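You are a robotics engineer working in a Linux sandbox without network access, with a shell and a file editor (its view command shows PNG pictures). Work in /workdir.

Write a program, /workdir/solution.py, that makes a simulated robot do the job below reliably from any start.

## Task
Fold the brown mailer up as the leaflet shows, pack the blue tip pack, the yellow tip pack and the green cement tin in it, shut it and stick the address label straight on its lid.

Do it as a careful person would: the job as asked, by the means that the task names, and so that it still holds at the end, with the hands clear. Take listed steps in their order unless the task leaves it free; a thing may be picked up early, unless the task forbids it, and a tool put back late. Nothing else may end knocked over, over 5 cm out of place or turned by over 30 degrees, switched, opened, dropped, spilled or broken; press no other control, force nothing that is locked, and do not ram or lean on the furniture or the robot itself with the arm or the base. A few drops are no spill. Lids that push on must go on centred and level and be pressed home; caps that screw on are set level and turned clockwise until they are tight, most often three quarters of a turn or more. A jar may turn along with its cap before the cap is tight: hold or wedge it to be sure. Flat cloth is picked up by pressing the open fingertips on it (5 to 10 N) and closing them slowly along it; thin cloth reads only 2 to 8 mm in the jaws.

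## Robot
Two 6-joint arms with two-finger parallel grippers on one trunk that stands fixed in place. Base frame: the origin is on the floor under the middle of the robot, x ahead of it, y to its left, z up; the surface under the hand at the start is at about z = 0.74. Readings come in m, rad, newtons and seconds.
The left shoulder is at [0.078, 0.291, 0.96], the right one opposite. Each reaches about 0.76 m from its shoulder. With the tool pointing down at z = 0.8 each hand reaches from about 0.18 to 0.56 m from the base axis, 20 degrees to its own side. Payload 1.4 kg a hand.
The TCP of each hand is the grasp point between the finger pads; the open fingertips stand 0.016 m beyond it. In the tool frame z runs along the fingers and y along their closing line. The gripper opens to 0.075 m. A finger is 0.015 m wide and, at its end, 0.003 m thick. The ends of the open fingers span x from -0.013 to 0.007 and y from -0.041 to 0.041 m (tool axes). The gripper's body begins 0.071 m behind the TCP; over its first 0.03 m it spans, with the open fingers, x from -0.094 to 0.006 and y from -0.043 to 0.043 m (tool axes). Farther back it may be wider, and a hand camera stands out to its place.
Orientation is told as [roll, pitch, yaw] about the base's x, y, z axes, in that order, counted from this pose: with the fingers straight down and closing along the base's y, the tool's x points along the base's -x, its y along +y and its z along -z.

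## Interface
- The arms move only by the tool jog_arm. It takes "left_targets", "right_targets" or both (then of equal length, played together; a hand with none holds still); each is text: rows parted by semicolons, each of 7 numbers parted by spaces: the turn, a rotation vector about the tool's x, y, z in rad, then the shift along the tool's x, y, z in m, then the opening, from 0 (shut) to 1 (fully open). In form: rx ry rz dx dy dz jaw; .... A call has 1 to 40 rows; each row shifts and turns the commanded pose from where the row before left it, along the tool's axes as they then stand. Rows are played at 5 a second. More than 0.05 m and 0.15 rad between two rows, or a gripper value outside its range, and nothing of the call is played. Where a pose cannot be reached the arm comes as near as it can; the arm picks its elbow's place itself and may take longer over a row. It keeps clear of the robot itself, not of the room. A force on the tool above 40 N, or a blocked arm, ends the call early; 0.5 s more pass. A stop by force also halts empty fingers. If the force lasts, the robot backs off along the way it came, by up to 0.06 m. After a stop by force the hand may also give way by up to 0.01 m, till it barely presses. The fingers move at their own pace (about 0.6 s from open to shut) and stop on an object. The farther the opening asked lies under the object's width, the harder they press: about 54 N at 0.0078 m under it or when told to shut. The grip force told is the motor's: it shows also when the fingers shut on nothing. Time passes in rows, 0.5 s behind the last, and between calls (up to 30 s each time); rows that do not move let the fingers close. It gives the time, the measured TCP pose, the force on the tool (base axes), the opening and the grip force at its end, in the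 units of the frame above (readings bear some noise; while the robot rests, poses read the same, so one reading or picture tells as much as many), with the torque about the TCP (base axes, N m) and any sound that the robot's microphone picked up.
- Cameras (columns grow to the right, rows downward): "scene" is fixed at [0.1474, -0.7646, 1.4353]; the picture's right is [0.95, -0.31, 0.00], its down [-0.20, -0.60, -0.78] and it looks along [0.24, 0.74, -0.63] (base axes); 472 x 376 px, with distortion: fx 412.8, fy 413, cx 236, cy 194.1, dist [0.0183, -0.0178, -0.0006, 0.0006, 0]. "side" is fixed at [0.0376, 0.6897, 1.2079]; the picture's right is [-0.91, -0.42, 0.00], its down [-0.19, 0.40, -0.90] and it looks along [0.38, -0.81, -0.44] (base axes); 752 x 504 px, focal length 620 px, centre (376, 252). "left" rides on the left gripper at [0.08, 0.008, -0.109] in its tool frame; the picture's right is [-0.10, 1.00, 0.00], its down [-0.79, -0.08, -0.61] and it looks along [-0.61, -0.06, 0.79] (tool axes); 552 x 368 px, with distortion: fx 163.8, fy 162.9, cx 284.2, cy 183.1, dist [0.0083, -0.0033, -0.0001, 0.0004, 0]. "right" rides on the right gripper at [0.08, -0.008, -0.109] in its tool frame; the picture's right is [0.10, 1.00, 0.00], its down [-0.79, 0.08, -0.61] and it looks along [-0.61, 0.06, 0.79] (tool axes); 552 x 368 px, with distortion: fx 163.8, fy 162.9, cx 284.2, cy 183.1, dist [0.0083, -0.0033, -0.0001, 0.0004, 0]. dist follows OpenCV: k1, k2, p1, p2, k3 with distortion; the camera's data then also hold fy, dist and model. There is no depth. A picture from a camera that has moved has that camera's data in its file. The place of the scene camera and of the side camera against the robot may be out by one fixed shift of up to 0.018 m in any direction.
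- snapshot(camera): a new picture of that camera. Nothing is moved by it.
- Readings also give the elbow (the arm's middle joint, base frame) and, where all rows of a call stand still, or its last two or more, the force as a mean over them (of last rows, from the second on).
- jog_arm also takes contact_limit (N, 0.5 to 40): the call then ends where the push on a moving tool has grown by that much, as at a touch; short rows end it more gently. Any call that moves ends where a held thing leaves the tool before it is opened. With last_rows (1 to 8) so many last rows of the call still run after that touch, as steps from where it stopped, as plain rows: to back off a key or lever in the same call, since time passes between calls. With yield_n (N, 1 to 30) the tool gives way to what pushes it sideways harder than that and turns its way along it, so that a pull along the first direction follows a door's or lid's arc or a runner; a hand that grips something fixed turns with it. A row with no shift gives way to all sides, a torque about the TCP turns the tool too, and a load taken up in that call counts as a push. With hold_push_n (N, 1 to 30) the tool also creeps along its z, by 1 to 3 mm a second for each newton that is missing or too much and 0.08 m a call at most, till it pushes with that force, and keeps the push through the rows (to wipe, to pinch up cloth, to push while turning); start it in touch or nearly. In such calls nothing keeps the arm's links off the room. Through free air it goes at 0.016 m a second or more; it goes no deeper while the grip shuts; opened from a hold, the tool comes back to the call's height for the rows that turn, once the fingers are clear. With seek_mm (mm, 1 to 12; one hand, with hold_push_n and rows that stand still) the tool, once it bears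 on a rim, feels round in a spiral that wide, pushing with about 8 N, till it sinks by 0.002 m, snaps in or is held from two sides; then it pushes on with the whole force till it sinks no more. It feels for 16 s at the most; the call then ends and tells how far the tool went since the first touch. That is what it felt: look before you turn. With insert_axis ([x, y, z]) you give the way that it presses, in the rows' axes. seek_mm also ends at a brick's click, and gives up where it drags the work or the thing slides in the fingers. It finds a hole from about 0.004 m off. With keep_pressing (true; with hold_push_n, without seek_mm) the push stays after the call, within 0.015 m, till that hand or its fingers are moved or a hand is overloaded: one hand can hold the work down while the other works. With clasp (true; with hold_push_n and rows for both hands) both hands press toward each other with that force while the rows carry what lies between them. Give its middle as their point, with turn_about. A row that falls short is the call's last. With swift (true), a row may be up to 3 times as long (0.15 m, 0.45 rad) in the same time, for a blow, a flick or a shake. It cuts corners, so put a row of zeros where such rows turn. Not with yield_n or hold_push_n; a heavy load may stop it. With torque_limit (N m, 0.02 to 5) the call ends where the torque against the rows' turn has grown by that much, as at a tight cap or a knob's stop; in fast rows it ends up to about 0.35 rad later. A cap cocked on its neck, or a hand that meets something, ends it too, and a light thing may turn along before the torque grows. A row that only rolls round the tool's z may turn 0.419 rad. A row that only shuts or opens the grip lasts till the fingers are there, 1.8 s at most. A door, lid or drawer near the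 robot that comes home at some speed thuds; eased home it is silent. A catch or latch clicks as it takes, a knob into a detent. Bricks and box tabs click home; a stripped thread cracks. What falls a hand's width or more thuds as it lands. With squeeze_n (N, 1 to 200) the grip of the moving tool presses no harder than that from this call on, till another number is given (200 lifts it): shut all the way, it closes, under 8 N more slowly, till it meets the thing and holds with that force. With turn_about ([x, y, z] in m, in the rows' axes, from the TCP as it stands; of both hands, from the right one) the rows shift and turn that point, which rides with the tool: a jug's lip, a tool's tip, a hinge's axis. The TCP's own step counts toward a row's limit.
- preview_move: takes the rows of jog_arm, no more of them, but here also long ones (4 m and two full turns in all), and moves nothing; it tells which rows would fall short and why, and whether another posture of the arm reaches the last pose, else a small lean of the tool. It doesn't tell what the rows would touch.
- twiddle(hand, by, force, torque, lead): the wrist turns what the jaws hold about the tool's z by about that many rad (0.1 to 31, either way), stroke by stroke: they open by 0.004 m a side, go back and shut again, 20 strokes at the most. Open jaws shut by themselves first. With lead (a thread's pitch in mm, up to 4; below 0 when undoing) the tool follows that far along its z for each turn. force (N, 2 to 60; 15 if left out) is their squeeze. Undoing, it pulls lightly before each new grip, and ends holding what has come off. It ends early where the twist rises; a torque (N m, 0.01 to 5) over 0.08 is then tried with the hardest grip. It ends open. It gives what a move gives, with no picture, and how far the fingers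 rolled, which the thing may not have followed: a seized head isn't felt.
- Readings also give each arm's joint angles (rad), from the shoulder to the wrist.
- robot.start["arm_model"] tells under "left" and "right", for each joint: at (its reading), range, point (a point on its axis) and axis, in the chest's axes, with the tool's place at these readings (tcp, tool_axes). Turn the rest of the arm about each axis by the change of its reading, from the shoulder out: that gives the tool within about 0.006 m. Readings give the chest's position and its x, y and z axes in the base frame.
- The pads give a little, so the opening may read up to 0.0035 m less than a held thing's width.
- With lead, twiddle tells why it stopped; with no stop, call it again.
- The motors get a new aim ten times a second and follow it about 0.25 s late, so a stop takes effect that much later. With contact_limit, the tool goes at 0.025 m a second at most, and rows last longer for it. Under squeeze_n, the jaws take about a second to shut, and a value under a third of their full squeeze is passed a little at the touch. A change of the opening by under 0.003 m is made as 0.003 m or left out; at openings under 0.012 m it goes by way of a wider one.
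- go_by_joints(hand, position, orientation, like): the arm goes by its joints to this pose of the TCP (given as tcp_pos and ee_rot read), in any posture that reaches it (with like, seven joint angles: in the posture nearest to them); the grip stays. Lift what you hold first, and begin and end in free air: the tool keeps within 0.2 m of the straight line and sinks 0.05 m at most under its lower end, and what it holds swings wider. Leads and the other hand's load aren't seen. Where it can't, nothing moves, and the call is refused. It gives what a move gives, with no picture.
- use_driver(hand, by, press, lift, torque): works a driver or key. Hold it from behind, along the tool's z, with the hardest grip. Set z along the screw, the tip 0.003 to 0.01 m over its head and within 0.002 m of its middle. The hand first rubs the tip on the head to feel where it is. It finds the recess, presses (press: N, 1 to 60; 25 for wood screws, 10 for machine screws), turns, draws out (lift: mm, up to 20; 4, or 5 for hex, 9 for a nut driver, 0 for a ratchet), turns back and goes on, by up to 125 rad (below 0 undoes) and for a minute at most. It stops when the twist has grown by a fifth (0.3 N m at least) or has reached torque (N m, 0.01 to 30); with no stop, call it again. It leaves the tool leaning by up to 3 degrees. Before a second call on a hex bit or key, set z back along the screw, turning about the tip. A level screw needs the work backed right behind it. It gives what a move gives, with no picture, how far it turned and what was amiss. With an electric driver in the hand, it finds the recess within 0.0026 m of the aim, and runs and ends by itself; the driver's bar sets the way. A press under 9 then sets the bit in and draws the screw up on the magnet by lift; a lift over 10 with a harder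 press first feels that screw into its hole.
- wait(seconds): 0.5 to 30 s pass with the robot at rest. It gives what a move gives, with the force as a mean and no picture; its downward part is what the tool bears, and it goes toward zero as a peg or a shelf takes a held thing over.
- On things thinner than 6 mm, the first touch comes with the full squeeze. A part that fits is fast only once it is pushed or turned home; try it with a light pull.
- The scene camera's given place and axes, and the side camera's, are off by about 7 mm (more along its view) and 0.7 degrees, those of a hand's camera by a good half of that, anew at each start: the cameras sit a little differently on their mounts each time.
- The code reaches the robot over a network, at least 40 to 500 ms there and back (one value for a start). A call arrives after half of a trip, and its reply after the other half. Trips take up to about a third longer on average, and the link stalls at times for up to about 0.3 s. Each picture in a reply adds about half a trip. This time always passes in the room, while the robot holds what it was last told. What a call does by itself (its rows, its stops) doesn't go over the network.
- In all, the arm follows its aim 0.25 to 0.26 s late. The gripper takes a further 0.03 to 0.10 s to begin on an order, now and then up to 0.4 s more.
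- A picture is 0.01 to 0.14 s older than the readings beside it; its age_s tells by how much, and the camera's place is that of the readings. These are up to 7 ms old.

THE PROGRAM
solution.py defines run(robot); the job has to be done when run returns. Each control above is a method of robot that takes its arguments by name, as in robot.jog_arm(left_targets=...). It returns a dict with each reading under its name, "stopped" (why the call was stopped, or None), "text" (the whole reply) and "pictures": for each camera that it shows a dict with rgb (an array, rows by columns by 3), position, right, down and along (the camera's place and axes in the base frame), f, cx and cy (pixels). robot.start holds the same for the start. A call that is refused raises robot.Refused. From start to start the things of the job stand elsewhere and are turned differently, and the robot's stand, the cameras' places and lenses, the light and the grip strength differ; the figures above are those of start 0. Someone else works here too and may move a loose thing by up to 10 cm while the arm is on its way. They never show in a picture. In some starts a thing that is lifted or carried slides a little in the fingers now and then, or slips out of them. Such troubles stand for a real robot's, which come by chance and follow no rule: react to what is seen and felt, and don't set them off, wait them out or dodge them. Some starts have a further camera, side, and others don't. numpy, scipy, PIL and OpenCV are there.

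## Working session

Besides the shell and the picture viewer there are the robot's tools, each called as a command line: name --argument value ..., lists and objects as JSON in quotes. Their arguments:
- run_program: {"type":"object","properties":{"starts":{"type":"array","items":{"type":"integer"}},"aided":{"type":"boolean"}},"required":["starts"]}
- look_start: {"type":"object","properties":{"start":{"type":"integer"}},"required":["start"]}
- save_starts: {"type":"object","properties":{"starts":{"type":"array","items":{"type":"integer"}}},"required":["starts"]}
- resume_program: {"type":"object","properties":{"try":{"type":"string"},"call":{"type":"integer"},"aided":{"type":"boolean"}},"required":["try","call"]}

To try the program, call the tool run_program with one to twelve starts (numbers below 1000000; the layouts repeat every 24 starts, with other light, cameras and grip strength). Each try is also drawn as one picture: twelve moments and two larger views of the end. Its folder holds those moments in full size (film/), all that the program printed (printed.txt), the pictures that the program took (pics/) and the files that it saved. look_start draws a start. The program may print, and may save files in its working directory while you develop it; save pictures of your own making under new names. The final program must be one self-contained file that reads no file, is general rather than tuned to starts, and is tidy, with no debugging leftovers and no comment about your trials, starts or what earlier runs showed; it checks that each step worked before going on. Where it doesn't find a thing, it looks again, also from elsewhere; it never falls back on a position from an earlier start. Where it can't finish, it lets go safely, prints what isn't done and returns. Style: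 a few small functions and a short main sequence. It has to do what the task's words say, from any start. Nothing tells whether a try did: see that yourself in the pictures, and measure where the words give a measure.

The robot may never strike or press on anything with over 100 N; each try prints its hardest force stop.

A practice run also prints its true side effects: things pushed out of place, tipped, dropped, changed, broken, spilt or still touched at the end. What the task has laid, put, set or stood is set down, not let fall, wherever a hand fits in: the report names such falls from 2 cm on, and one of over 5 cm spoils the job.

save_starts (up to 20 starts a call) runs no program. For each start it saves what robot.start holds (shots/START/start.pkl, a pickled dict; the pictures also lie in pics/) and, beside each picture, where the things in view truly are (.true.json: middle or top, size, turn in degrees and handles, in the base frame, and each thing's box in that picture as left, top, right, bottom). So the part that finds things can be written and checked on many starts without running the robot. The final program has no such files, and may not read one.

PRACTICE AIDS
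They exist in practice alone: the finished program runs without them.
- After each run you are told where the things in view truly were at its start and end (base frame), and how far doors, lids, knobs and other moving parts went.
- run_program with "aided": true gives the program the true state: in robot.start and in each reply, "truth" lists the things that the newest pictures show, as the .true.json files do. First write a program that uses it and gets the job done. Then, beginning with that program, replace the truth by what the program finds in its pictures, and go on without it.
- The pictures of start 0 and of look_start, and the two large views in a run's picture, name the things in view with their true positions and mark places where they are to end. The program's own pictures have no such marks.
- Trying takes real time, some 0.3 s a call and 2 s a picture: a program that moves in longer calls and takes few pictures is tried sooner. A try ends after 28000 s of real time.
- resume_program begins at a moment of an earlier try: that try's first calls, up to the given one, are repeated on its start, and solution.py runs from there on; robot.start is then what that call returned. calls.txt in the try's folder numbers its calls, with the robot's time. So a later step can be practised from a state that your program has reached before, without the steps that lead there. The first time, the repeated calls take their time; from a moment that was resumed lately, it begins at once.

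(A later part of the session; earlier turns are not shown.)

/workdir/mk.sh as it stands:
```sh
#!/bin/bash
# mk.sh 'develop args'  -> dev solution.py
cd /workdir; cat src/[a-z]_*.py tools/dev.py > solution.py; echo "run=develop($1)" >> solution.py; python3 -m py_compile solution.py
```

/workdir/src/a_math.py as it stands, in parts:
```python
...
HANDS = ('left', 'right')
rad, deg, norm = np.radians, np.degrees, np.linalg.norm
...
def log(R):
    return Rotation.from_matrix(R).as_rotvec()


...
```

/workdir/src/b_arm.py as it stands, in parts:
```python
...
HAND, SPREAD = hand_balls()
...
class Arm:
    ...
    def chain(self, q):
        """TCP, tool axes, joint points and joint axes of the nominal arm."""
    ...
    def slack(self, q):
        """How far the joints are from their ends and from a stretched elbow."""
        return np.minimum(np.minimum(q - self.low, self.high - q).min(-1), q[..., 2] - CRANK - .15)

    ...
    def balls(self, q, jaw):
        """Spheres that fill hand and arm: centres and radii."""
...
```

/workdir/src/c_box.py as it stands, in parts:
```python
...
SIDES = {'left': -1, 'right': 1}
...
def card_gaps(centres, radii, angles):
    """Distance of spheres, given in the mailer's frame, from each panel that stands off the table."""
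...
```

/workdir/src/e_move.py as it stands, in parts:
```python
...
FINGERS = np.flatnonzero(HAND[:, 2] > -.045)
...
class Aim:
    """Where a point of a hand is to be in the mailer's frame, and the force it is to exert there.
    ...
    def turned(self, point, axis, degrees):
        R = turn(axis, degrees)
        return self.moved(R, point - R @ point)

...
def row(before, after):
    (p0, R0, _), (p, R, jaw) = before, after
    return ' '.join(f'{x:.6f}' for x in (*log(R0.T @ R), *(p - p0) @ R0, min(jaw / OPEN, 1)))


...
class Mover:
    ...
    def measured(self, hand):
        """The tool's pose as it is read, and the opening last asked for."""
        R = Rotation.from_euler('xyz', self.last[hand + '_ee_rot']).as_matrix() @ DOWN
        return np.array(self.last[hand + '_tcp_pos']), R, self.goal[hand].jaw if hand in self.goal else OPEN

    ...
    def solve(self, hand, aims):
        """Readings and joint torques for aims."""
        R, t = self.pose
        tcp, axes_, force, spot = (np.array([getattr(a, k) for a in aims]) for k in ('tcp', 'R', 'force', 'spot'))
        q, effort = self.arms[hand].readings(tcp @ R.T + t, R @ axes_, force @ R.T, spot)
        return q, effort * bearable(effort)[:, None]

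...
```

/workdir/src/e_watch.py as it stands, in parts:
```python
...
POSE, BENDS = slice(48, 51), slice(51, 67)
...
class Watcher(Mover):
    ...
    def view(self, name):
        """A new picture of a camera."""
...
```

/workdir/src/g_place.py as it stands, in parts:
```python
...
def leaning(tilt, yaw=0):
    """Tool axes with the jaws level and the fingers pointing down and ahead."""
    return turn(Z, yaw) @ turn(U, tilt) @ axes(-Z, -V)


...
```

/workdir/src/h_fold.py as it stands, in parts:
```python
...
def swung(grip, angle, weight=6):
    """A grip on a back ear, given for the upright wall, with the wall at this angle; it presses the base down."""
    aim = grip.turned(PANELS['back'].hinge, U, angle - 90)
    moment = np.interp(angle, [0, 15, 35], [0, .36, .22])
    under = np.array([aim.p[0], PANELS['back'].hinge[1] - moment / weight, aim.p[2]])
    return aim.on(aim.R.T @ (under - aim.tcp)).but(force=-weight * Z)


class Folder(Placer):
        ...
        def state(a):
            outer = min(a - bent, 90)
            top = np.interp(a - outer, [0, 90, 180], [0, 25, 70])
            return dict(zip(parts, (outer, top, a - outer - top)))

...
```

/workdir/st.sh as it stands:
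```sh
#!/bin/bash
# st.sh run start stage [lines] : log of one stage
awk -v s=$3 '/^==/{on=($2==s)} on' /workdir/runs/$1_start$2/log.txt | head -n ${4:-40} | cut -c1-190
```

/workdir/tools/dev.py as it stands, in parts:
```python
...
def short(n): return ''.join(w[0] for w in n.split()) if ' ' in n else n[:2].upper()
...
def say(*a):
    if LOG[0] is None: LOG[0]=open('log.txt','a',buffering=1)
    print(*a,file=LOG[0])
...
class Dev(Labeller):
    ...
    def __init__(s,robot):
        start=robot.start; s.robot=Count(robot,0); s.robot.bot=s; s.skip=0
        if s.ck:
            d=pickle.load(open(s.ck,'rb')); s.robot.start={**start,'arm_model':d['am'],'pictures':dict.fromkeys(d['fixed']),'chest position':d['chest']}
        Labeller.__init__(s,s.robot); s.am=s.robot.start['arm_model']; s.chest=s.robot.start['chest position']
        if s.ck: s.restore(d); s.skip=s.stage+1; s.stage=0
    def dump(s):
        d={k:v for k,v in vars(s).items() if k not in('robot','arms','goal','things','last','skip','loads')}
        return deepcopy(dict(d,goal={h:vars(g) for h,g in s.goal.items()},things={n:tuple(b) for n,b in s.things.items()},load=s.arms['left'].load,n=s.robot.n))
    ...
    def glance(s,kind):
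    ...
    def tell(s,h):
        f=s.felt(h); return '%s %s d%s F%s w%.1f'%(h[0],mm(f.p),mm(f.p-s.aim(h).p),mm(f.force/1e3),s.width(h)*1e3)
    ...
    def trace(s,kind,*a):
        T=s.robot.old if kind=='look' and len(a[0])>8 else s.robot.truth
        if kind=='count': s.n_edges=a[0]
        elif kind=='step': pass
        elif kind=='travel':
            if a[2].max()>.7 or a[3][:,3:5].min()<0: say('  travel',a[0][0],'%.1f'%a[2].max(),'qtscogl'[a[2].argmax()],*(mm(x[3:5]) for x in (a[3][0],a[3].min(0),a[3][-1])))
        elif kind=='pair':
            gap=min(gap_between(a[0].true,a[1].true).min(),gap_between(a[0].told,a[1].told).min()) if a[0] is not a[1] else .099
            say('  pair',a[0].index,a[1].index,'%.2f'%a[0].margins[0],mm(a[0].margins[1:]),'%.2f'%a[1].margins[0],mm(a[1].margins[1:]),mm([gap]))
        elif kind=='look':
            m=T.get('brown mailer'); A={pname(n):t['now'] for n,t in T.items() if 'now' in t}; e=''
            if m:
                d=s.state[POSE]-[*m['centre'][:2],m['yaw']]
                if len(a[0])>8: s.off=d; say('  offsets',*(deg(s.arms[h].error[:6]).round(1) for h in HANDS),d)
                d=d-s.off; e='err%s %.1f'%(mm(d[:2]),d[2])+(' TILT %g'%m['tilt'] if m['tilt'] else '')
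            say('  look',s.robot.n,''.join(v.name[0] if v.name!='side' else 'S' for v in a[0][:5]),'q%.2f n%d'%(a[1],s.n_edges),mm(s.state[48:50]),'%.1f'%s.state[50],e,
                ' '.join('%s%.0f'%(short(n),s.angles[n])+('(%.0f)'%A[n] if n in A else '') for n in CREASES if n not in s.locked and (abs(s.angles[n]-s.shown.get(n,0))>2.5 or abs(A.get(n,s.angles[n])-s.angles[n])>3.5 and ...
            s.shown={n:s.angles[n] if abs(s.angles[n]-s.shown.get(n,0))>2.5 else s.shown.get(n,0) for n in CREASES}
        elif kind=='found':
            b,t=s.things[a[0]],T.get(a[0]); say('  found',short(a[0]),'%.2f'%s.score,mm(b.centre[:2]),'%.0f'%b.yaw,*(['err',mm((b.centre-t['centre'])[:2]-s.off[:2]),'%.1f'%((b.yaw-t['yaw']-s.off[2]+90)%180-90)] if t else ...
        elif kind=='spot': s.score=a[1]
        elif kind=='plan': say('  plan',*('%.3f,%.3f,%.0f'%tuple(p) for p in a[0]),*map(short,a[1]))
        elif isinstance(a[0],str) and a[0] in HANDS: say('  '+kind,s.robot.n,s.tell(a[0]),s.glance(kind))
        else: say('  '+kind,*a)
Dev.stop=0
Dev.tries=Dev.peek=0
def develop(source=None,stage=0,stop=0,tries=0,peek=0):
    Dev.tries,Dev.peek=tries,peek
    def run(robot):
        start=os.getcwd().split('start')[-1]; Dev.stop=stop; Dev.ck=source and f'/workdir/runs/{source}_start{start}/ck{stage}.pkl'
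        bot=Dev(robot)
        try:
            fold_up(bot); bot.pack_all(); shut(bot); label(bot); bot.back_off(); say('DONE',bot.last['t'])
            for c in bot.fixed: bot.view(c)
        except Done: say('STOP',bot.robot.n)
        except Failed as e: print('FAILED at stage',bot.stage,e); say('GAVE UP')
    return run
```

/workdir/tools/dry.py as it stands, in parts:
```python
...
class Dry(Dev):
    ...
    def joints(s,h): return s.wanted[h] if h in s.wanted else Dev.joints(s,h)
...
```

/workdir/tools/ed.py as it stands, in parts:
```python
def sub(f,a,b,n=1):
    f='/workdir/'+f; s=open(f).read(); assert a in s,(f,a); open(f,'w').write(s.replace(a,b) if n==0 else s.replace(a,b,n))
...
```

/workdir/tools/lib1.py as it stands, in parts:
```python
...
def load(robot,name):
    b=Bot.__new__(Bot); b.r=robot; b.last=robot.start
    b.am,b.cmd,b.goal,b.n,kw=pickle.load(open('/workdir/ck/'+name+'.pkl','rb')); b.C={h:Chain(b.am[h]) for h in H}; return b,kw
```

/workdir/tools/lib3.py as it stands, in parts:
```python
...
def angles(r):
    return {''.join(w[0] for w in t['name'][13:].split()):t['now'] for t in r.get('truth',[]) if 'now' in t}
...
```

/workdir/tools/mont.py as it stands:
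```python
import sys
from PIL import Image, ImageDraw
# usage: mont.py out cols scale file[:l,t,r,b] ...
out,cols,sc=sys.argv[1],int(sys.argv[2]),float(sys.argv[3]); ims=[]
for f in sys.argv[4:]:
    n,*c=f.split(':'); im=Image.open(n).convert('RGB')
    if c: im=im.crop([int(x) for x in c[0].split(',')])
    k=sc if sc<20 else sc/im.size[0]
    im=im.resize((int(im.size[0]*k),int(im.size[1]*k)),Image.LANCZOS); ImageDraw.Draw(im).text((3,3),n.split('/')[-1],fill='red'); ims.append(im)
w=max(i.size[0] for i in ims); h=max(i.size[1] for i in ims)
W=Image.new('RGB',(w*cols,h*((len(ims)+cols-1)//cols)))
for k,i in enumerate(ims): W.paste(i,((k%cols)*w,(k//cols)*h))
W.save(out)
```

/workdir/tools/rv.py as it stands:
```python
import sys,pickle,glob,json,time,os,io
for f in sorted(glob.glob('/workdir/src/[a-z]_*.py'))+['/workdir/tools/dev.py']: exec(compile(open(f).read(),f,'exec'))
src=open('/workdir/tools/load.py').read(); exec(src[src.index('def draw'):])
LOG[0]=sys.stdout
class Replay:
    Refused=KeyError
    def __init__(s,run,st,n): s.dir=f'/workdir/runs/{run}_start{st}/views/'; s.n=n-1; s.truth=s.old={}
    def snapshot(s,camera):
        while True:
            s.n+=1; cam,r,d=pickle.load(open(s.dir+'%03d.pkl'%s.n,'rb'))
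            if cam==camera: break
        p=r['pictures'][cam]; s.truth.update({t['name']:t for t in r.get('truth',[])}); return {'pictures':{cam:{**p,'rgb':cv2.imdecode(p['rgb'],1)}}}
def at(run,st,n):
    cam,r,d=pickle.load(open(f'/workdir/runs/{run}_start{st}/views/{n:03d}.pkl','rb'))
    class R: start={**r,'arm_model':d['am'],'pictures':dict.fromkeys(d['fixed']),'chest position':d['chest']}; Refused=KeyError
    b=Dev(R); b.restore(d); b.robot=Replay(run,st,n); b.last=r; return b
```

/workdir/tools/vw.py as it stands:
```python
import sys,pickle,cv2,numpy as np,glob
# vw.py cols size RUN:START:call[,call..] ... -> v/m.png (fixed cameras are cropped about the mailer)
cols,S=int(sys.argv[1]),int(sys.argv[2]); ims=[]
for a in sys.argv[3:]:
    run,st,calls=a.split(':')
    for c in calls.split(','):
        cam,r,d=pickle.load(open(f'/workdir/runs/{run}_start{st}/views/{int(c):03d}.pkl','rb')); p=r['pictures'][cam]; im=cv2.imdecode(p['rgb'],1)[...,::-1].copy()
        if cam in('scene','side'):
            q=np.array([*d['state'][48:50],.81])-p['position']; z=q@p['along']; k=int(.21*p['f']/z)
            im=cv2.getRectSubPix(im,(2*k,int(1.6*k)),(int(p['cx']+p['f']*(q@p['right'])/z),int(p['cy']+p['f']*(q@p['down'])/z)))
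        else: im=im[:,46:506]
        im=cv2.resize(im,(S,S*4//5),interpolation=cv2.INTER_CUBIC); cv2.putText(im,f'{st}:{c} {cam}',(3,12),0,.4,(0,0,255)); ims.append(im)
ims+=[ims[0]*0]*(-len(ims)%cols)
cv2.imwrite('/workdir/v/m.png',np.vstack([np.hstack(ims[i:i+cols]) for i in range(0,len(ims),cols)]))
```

View /workdir/v/m.png

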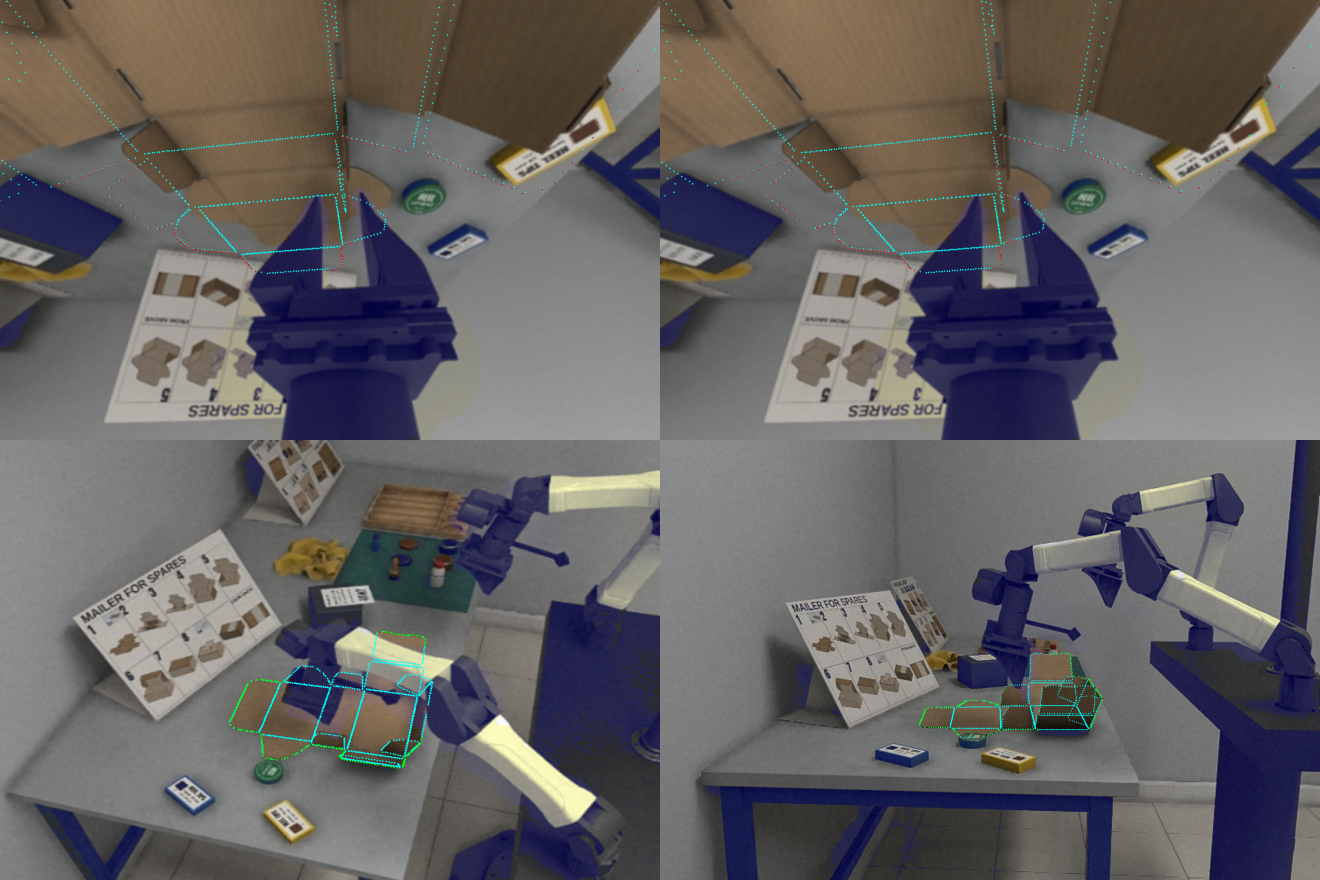

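```bash
cd /workdir && cat > /tmp/t.py <<'E'
exec(open('/workdir/tools/rv.py').read())
for n in 281,287,312:
    b=at('099',31,n); cam,r,d=pickle.load(open(b.robot.dir+'%03d.pkl'%n,'rb')); p=r['pictures'][cam]; print(cam,{k:v for k,v in p.items() if k in('age_s',)},r['t'],r['text'][:200])
    v=b.view(cam); tcp,T=b.arms[cam].chain(b.joints(cam))[:2]; print((v.given[0]-tcp)@T*1e3, (T.T@v.given[1]).ravel()); print(deg(b.joints(cam)),deg(b.wanted[cam]),b.tell(cam),deg(b.arms[cam].error[:6]))
    m=b.measured(cam); print((m[0]-tcp)*1e3,deg(log(m[1].T@T)))
E
python3 /tmp/t.py; sed -n 283,292p runs/099_start31/calls.txt
```

```text
left {'age_s': 0.099} 458.7 taken
[  80.15    7.54 -107.88] [-0.1  -0.79 -0.61  1.   -0.08 -0.06  0.   -0.61  0.79]
[13.41 23.32 95.23 45.78 76.6  16.9 ] [12.9  23.47 95.25 45.57 76.02 16.26] l [-178 -4 153] d[2 -1 0] F[0 0 1] w50.0 [-0.26 -0.15 -0.04 -2.04 -1.57  4.29]
[ 0.13  0.01 -0.28] [-0.1  -0.04  0.05]
left {'age_s': 0.106} 469.6 taken
[  80.21    7.22 -106.58] [-0.1  -0.79 -0.61  1.   -0.08 -0.06 -0.   -0.61  0.79]
[25.9  73.68 20.63 80.1  96.09 24.29] [25.79 70.99 25.56 76.44 96.16 24.38] l [-96 77 76] d[-1 -5 -2] F[1 2 -2] w30.2 [-0.26 -0.16 -0.01 -2.05 -1.56  4.28]
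[ 0.23  0.16 -0.32] [ 0.02  0.02 -0.02]
left {'age_s': 0.101} 493.1 taken
[  80.41    7.47 -107.51] [-0.1  -0.79 -0.61  1.   -0.08 -0.06  0.   -0.61  0.79]
[ 27.39  48.59  71.28  40.22 103.48  23.72] [ 27.56  49.08  70.32  40.38 103.68  23.78] l [-97 65 73] d[-2 -2 -1] F[0 0 0] w29.9 [-0.25 -0.2   0.04 -2.09 -1.57  4.23]
[-0.03  0.52 -0.79] [ 0.01 -0.08 -0.06]
283 459.1 s snapshot
284 461.8 s jog_arm
285 466.4 s jog_arm
286 469.6 s jog_arm
287 469.7 s snapshot
288 469.9 s snapshot
289 470.1 s snapshot
290 474.3 s jog_arm
291 475.4 s jog_arm
292 477.5 s jog_arm
```

```bash
cd /workdir && cat > /tmp/t.py <<'E'
exec(open('/workdir/tools/rv.py').read())
b=at('099',24,376); b.angles.update({'front':72})
def gaps(hand,aim,state):
    q=b.solve(hand,[aim])[0][0]; c,r=b.arms[hand].balls(q,0); R,t=b.pose
    g=card_gaps((c-t)@R,r,{**b.angles,**state}); out={}
    for n,x in g.items():
        if n in(hand+' back ear','back'): x=x.copy(); x[FINGERS]=1
        if x.min()<.008: out[short(n)]=(round(x.min()*1e3),int(x.argmin()))
    return out
print(len(HAND))
for t0 in -15,-5,5,10,15,20:
    for a in 25,35,45,55,65:
        print(t0,a,gaps('left',swung(Aim([-.095,.034,.036],leaning(90+t0)),a),{'back':a}),end='; ')
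    print()
for x in .39,.42,.45:
  for y in -.12,-.06,0,.06:
    b.state[POSE]=x,y,-90; row=[]
    for hand in HANDS:
      for ear in 90,75:
        ok=[t0 for t0 in range(-25,40,5) if b.arms[hand].slack(b.solve(hand,[swung(Aim([SIDES[hand]*.095,.034,.036],leaning(90+t0)).turned(np.array([SIDES[hand]*.095,.0563,0]),Z,-SIDES[hand]*(ear-90)),a) for a in(0,40)])[0]).min()>.25]
        row.append(ok[:1])
    print(x,y,row)
E
python3 /tmp/t.py
```

```text
53
-15 25 {}; -15 35 {}; -15 45 {}; -15 55 {'FR': (2, 52), 'lfe': (0, 52)}; -15 65 {'FR': (8, 52), 'lfe': (8, 52)}; 
-5 25 {}; -5 35 {}; -5 45 {'FR': (-3, 52), 'lfe': (-2, 52)}; -5 55 {'FR': (1, 52), 'lfe': (1, 52)}; -5 65 {'FR': (3, 50), 'lfe': (1, 50)}; 
5 25 {}; 5 35 {'FR': (-7, 52), 'lfe': (-6, 52)}; 5 45 {'FR': (-6, 52), 'lfe': (-6, 52)}; 5 55 {'FR': (-1, 50), 'lfe': (0, 50)}; 5 65 {'FR': (-2, 49), 'lfe': (-7, 39)}; 
10 25 {'FR': (5, 52), 'lfe': (2, 52)}; 10 35 {'FR': (-17, 52), 'lfe': (-18, 52)}; 10 45 {'FR': (-5, 51), 'lfe': (-4, 51)}; 10 55 {'FR': (-3, 50), 'lfe': (-3, 50)}; 10 65 {'FR': (-2, 48), 'lfe': (-13, 39)}; 
15 25 {'FR': (-9, 52), 'lfe': (-10, 52)}; 15 35 {'FR': (-11, 52), 'lfe': (-11, 52)}; 15 45 {'FR': (-3, 50), 'lfe': (-3, 51)}; 15 55 {'FR': (-9, 49), 'lfe': (-8, 49)}; 15 65 {'FR': (0, 48), 'lfe': (-14, 39)}; 
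20 25 {'FR': (-20, 52), 'lfe': (-21, 52)}; 20 35 {'FR': (-7, 51), 'lfe': (-8, 51)}; 20 45 {'FR': (-10, 50), 'lfe': (-10, 50)}; 20 55 {'FR': (-5, 48), 'lfe': (-11, 39)}; 20 65 {'FR': (-5, 45), 'lfe': (-15, 39)}; 
0.39 -0.12 [[20], [5], [-5], [-10]]
0.39 -0.06 [[10], [0], [-5], [-10]]
0.39 0 [[5], [-5], [0], [-5]]
0.39 0.06 [[0], [-5], [5], [-5]]
0.42 -0.12 [[25], [15], [0], [-5]]
0.42 -0.06 [[15], [10], [0], [-5]]
0.42 0 [[10], [5], [5], [0]]
0.42 0.06 [[5], [0], [10], [5]]
0.45 -0.12 [[30], [20], [5], [0]]
0.45 -0.06 [[20], [15], [5], [5]]
0.45 0 [[15], [10], [10], [5]]
0.45 0.06 [[10], [5], [20], [10]]
```

```bash
cd /workdir
cat > /tmp/e.py <<'E'
from ed import *
sub('tools/dev.py',"        elif kind=='step': pass\n","        elif kind=='step':\n            if s.fine: say('   step',round(a[1]),s.tell(a[0]),s.glance('step'))\n")
sub('tools/dev.py',"Dev.tries=Dev.peek=0\n","Dev.tries=Dev.peek=Dev.fine=0\n")
sub('tools/dev.py',"def develop(source=None,stage=0,stop=0,tries=0,peek=0):\n    Dev.tries,Dev.peek=tries,peek","def develop(source=None,stage=0,stop=0,tries=0,peek=0,fine=0,view=0,todo=''):\n    Dev.tries,Dev.peek,Dev.fine=tries,peek,fine")
sub('tools/dev.py',"        bot=Dev(robot)\n        try:\n","        if view: Dev.ck=f'/workdir/runs/{source}_start{start}/views/{view:03d}.pkl'\n        bot=Dev(robot)\n        try:\n            if todo: bot.attempt=0; exec(todo,globals(),{'b':bot}); raise Done\n")
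sub('tools/dev.py',"d=pickle.load(open(s.ck,'rb')); s.robot.start","d=pickle.load(open(s.ck,'rb')); d=d[2] if type(d) is tuple else d; s.robot.start")
sub('tools/dev.py',"if k not in('robot','arms','goal','things','last','skip','loads')}","if k not in('robot','arms','goal','things','last','skip','loads','watching')}")
E
cat tools/ed.py; PYTHONPATH=tools python3 /tmp/e.py && ./mk.sh "source='099',view=98,todo='b.check(\"right front ear\",17,9); b.start_front()',peek=1,fine=1"
```

```text
def sub(f,a,b,n=1):
    f='/workdir/'+f; s=open(f).read(); assert a in s,(f,a); open(f,'w').write(s.replace(a,b) if n==0 else s.replace(a,b,n))
def between(f,a,b,new):
    f='/workdir/'+f; s=open(f).read(); i=s.index(a); j=s.index(b,i) if b else len(s); open(f,'w').write(s[:i]+new+s[j:])
```

resume_program --try "099_start25" --call 98 --aided true

```text
start 25: the program ran to its end; ended at 187 s after 23 calls; force stops 0; side effects: parcel is still touched; picture: runs/100_start25/film.png
truly, at the start (base frame, m): brown mailer middle [0.319, -0.118, 0.741], turned -102.0 degrees; blue tip pack middle [0.465, 0.061, 0.749], turned -6.0 degrees; brown mailer inside top [0.323, -0.119, 0.743], turned -102.0 degrees; yellow tip pack middle [0.243, 0.206, 0.749], turned -55.0 degrees; green cement tin middle [0.582, 0.113, 0.748], turned 31.0 degrees; address label middle [0.361, -0.481, 0.815], turned -68.0 degrees; brown mailer right back ear middle [0.384, -0.255, 0.741], turned to 0.0 degrees (shut 90.0, open 0.0); brown mailer right outer wall middle [0.291, -0.25, 0.741], turned to -0.0 degrees (shut 90.0, open 0.0); brown mailer back wall middle [0.41, -0.137, 0.741], turned to -0.0 degrees (shut 90.0, open 0.0); brown mailer right wall top middle [0.283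, -0.289, 0.741], turned to 0.0 degrees (shut 90.0, open 0.0); brown mailer right front ear middle [0.205, -0.217, 0.741], turned to -0.0 degrees (shut 90.0, open 0.0); brown mailer right inner wall middle [0.275, -0.328, 0.741], turned to 0.0 degrees (shut 90.0, open 0.0); brown mailer right lid wing middle [0.476, -0.268, 0.741], turned to 0.0 degrees (shut 90.0, open 0.0); brown mailer front wall middle [0.228, -0.099, 0.741], turned to -0.0 degrees (shut 90.0, open 0.0); brown mailer lid middle [0.5, -0.156, 0.741], turned to -0.0 degrees (shut 90.0, open 0.0); brown mailer left back ear middle [0.433, -0.019, 0.741], turned to 0.0 degrees (shut 90.0, open 0.0)
truly, at the end (base frame, m): brown mailer middle [0.394, -0.081, 0.741], turned -91.0 degrees; blue tip pack middle [0.51, 0.194, 0.749], turned -6.0 degrees; brown mailer inside top [0.398, -0.081, 0.743], turned -91.0 degrees; yellow tip pack middle [0.243, 0.206, 0.749], turned -55.0 degrees; green cement tin middle [0.582, 0.113, 0.748], turned 31.0 degrees; address label middle [0.361, -0.481, 0.815], turned -68.0 degrees; brown mailer left outer wall middle [0.396, 0.054, 0.742], turned to 0.0 degrees (shut 90.0, open 0.0); brown mailer right front ear middle [0.302, -0.199, 0.752], turned to 18.2 degrees (shut 90.0, open 0.0); brown mailer left front ear middle [0.304, 0.04, 0.744], turned to 0.0 degrees (shut 90.0, open 0.0); brown mailer right outer wall middle [0.392, -0.216, 0.742], turned to 0.0 degrees (shut 90.0, open 0.0); brown mailer left wall top middle [0.396, 0.094, 0.742], turned to 0.1 degrees (shut 90.0, open 0.0); brown mailer front wall middle [0.301, -0.08, 0.744], turned to 4.3 degrees (shut 90.0, open 0.0); brown mailer right wall top middle [0.392, -0.256, 0.742], turned to 0.1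 degrees (shut 90.0, open 0.0); brown mailer left back ear middle [0.487, 0.038, 0.742], turned to 0.0 degrees (shut 90.0, open 0.0); brown mailer back wall middle [0.487, -0.082, 0.742], turned to 0.0 degrees (shut 90.0, open 0.0); brown mailer right inner wall middle [0.391, -0.295, 0.742], turned to 0.0 degrees (shut 90.0, open 0.0)
truly, parts that move: brown mailer right back ear turns from 90 (shut) to 0 (open) degrees: 0 at the start, 0 to 0 on the way, 0 at the end; brown mailer right outer wall turns from 90 (shut) to 0 (open) degrees: -0 at the start, -0 to -0 on the way, 0 at the end; brown mailer back wall turns from 90 (shut) to 0 (open) degrees: -0 at the start, -0 to -0 on the way, 0 at the end; brown mailer right wall top turns from 90 (shut) to 0 (open) degrees: 0 at the start, 0 to 0.1 on the way, 0.1 at the end; brown mailer right front ear turns from 90 (shut) to 0 (open) degrees: -0 at the start, -0 to 42.4 on the way, 18.2 at the end; brown mailer right inner wall turns from 90 (shut) to 0 (open) degrees: 0 at the start, 0 to 0.1 on the way, 0 at the end; brown mailer right lid wing turns from 90 (shut) to 0 (open) degrees: 0 at the start, 0 to 0 on the way, 0 at the end; brown mailer front wall turns from 90 (shut) to 0 (open) degrees: -0 at the start, -0 to 13.3 on the way, 4.3 at the end
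FAILED at stage 0 the right hand missed its grip
```

```bash
cd /workdir && cat runs/100_start25/log.txt | cut -c1-150; python3 tools/mont.py v/m.png 4 300 $(ls runs/100_start25/peek/*.png | head -4)
```

```text
  look 101 lrs q0.74 n426 [386 -84] -91.3 err[-1 0] -0.2 rfe17(17)
  pair 7 212 0.30 [20 0 41 183] 0.98 [24 146 1 80] [45]
  look 103 r q0.96 n142 [388 -82] -91.3 err[1 1] -0.2 
  wedged 105 r [111 -125 5] d[6 -2 2] F[-3 7 -6] w29.8 | [394 -81 741] -91 tilt0 rfe21
   step 12 r [111 -124 11] d[7 1 2] F[-1 5 -1] w29.8 | [394 -81 741] -91 tilt0 rfe21 FR8
   step 22 r [110 -122 18] d[6 -1 -3] F[-1 1 3] w29.8 | [394 -81 742] -91 tilt0 rfe22 FR13
   step 35 r [102 -112 36] d[-2 2 1] F[-1 2 1] w29.4 | [394 -81 741] -91 tilt0 rfe18 FR4
   step 50 r [95 -88 54] d[-9 14 5] F[0 0 0] w29.4 | [394 -81 741] -91 tilt0 rfe18 FR4
   step 67 r [107 -90 58] d[3 -6 -3] F[0 0 2] w29.4 | [394 -81 741] -91 tilt0 rfe18 FR4
   step 85 r [104 -64 67] d[0 -1 0] F[0 0 1] w29.4 | [394 -81 741] -91 tilt0 rfe18 FR4
  follow 85 r [104 -64 67] d[0 -1 0] F[0 0 1] w29.4 | [394 -81 741] -91 tilt0 rfe18 FR4
  pinch 120 r [117 -64 59] d[2 -3 -1] F[0 0 1] w0.0 | [394 -81 741] -91 tilt0 rfe18 FR4
GAVE UP
```

View /workdir/v/m.png

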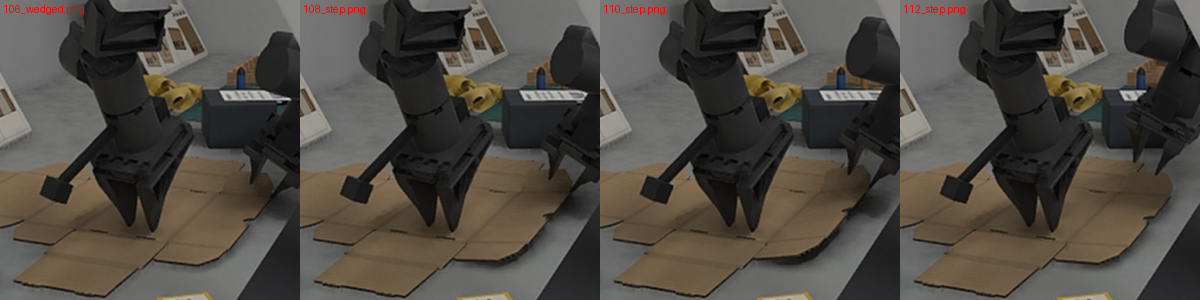

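```bash
cd /workdir && for k in 13 14; do ./st.sh 099 28 $k 14 | cut -c1-130; done; grep -h "^  plan" runs/099_start28/log.txt | tail -1;  grep -A12 "== 11" runs/099_start28/log.txt | grep -E "pair|swung|look" | cut -c1-120; ls runs/099_start28/views | tail -22 | tr '\n' ' '
```

```text
== 13 pack blue tip pack call 358 t 617.6
  found btp 0.47 [422 315] 171 err [2 0] -0.7
  found btp 0.42 [422 316] 173 err [2 2] 1.2
  pinch 366 l [-312 35 4] d[0 -2 -3] F[0 -1 2] w49.3 
  look 369 l q0.94 n217 [405 0] -88.1 err[1 0] -0.1 
  pinch 369 l [-201 -39 103] d[0 2 -2] F[0 0 2] w49.3 
  look 371 l q0.82 n175 [405 2] -88.0 err[1 2] 0.1 
  down 372 l [32 -6 8] d[-2 -4 -2] F[0 1 -2] w49.3 
  inside blue tip pack 280
== 14 pack green cement tin call 375 t 646.8
  found gct 0.42 [540 258] 0 err [2 1] -4.0
  found gct 0.36 [538 256] 0 err [0 -2] -4.0
  pinch 382 l [-248 142 4] d[0 0 -3] F[0 -1 1] w55.4 
  look 385 l q0.96 n178 [405 0] -88.1 err[1 0] -0.1 
  pinch 385 l [-203 -27 104] d[-1 5 -1] F[0 0 1] w55.4 
  look 387 l q0.93 n174 [406 2] -88.0 err[2 2] -0.0 
  down 388 l [-37 -8 7] d[-3 -6 -3] F[0 1 -2] w55.4 
  inside green cement tin 120
  FAILED 391 the green cement tin is not in the mailer
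  look 397 lrsS q0.97 n708 [404 2] -88.8 err[0 0] -0.8 
  look 401 lrsS q0.96 n708 [404 2] -88.8 err[0 0] -0.8 
  inside green cement tin 92
  FAILED 416 the green cement tin is not to be seen
  plan 0.400,-0.000,-90
  pair 2 0 0.04 [47 118 -4 73] 0.44 [237 123 136 154] [287]
  look 292 l q0.94 n112 [401 -2] -86.0 err[0 0] 0.0 
  swung 294 l [-95 21 44] d[0 2 2] F[-1 0 -6] w2.0 
  pair 4 0 0.51 [44 97 7 120] 1.01 [60 117 -4 150] [59]
  look 296 r q0.91 n85 [400 -1] -86.2 err[-1 0] -0.2 BA46(46)
  swung 299 r [97 19 32] d[2 -1 -4] F[0 -2 -3] w2.0 
  look 301 ls q0.93 n210 [399 -2] -86.6 err[-1 -1] 0.4 BA87
  pair 1 0 0.91 [89 141 8 174] 0.82 [34 79 -11 162] [41]
  look 303 l q0.96 n191 [400 0] -86.9 err[0 1] 0.1 
385.pkl 387.pkl 391.pkl 394.pkl 395.pkl 396.pkl 397.pkl 398.pkl 399.pkl 400.pkl 401.pkl 403.pkl 404.pkl 405.pkl 406.pkl 408.pkl 409.pkl 410.pkl 412.pkl 413.pkl 414.pkl 416.pkl 
```

```bash
cd /workdir && python3 tools/vw.py 3 460 099:28:375,391,403
```

```text
(no output)
```

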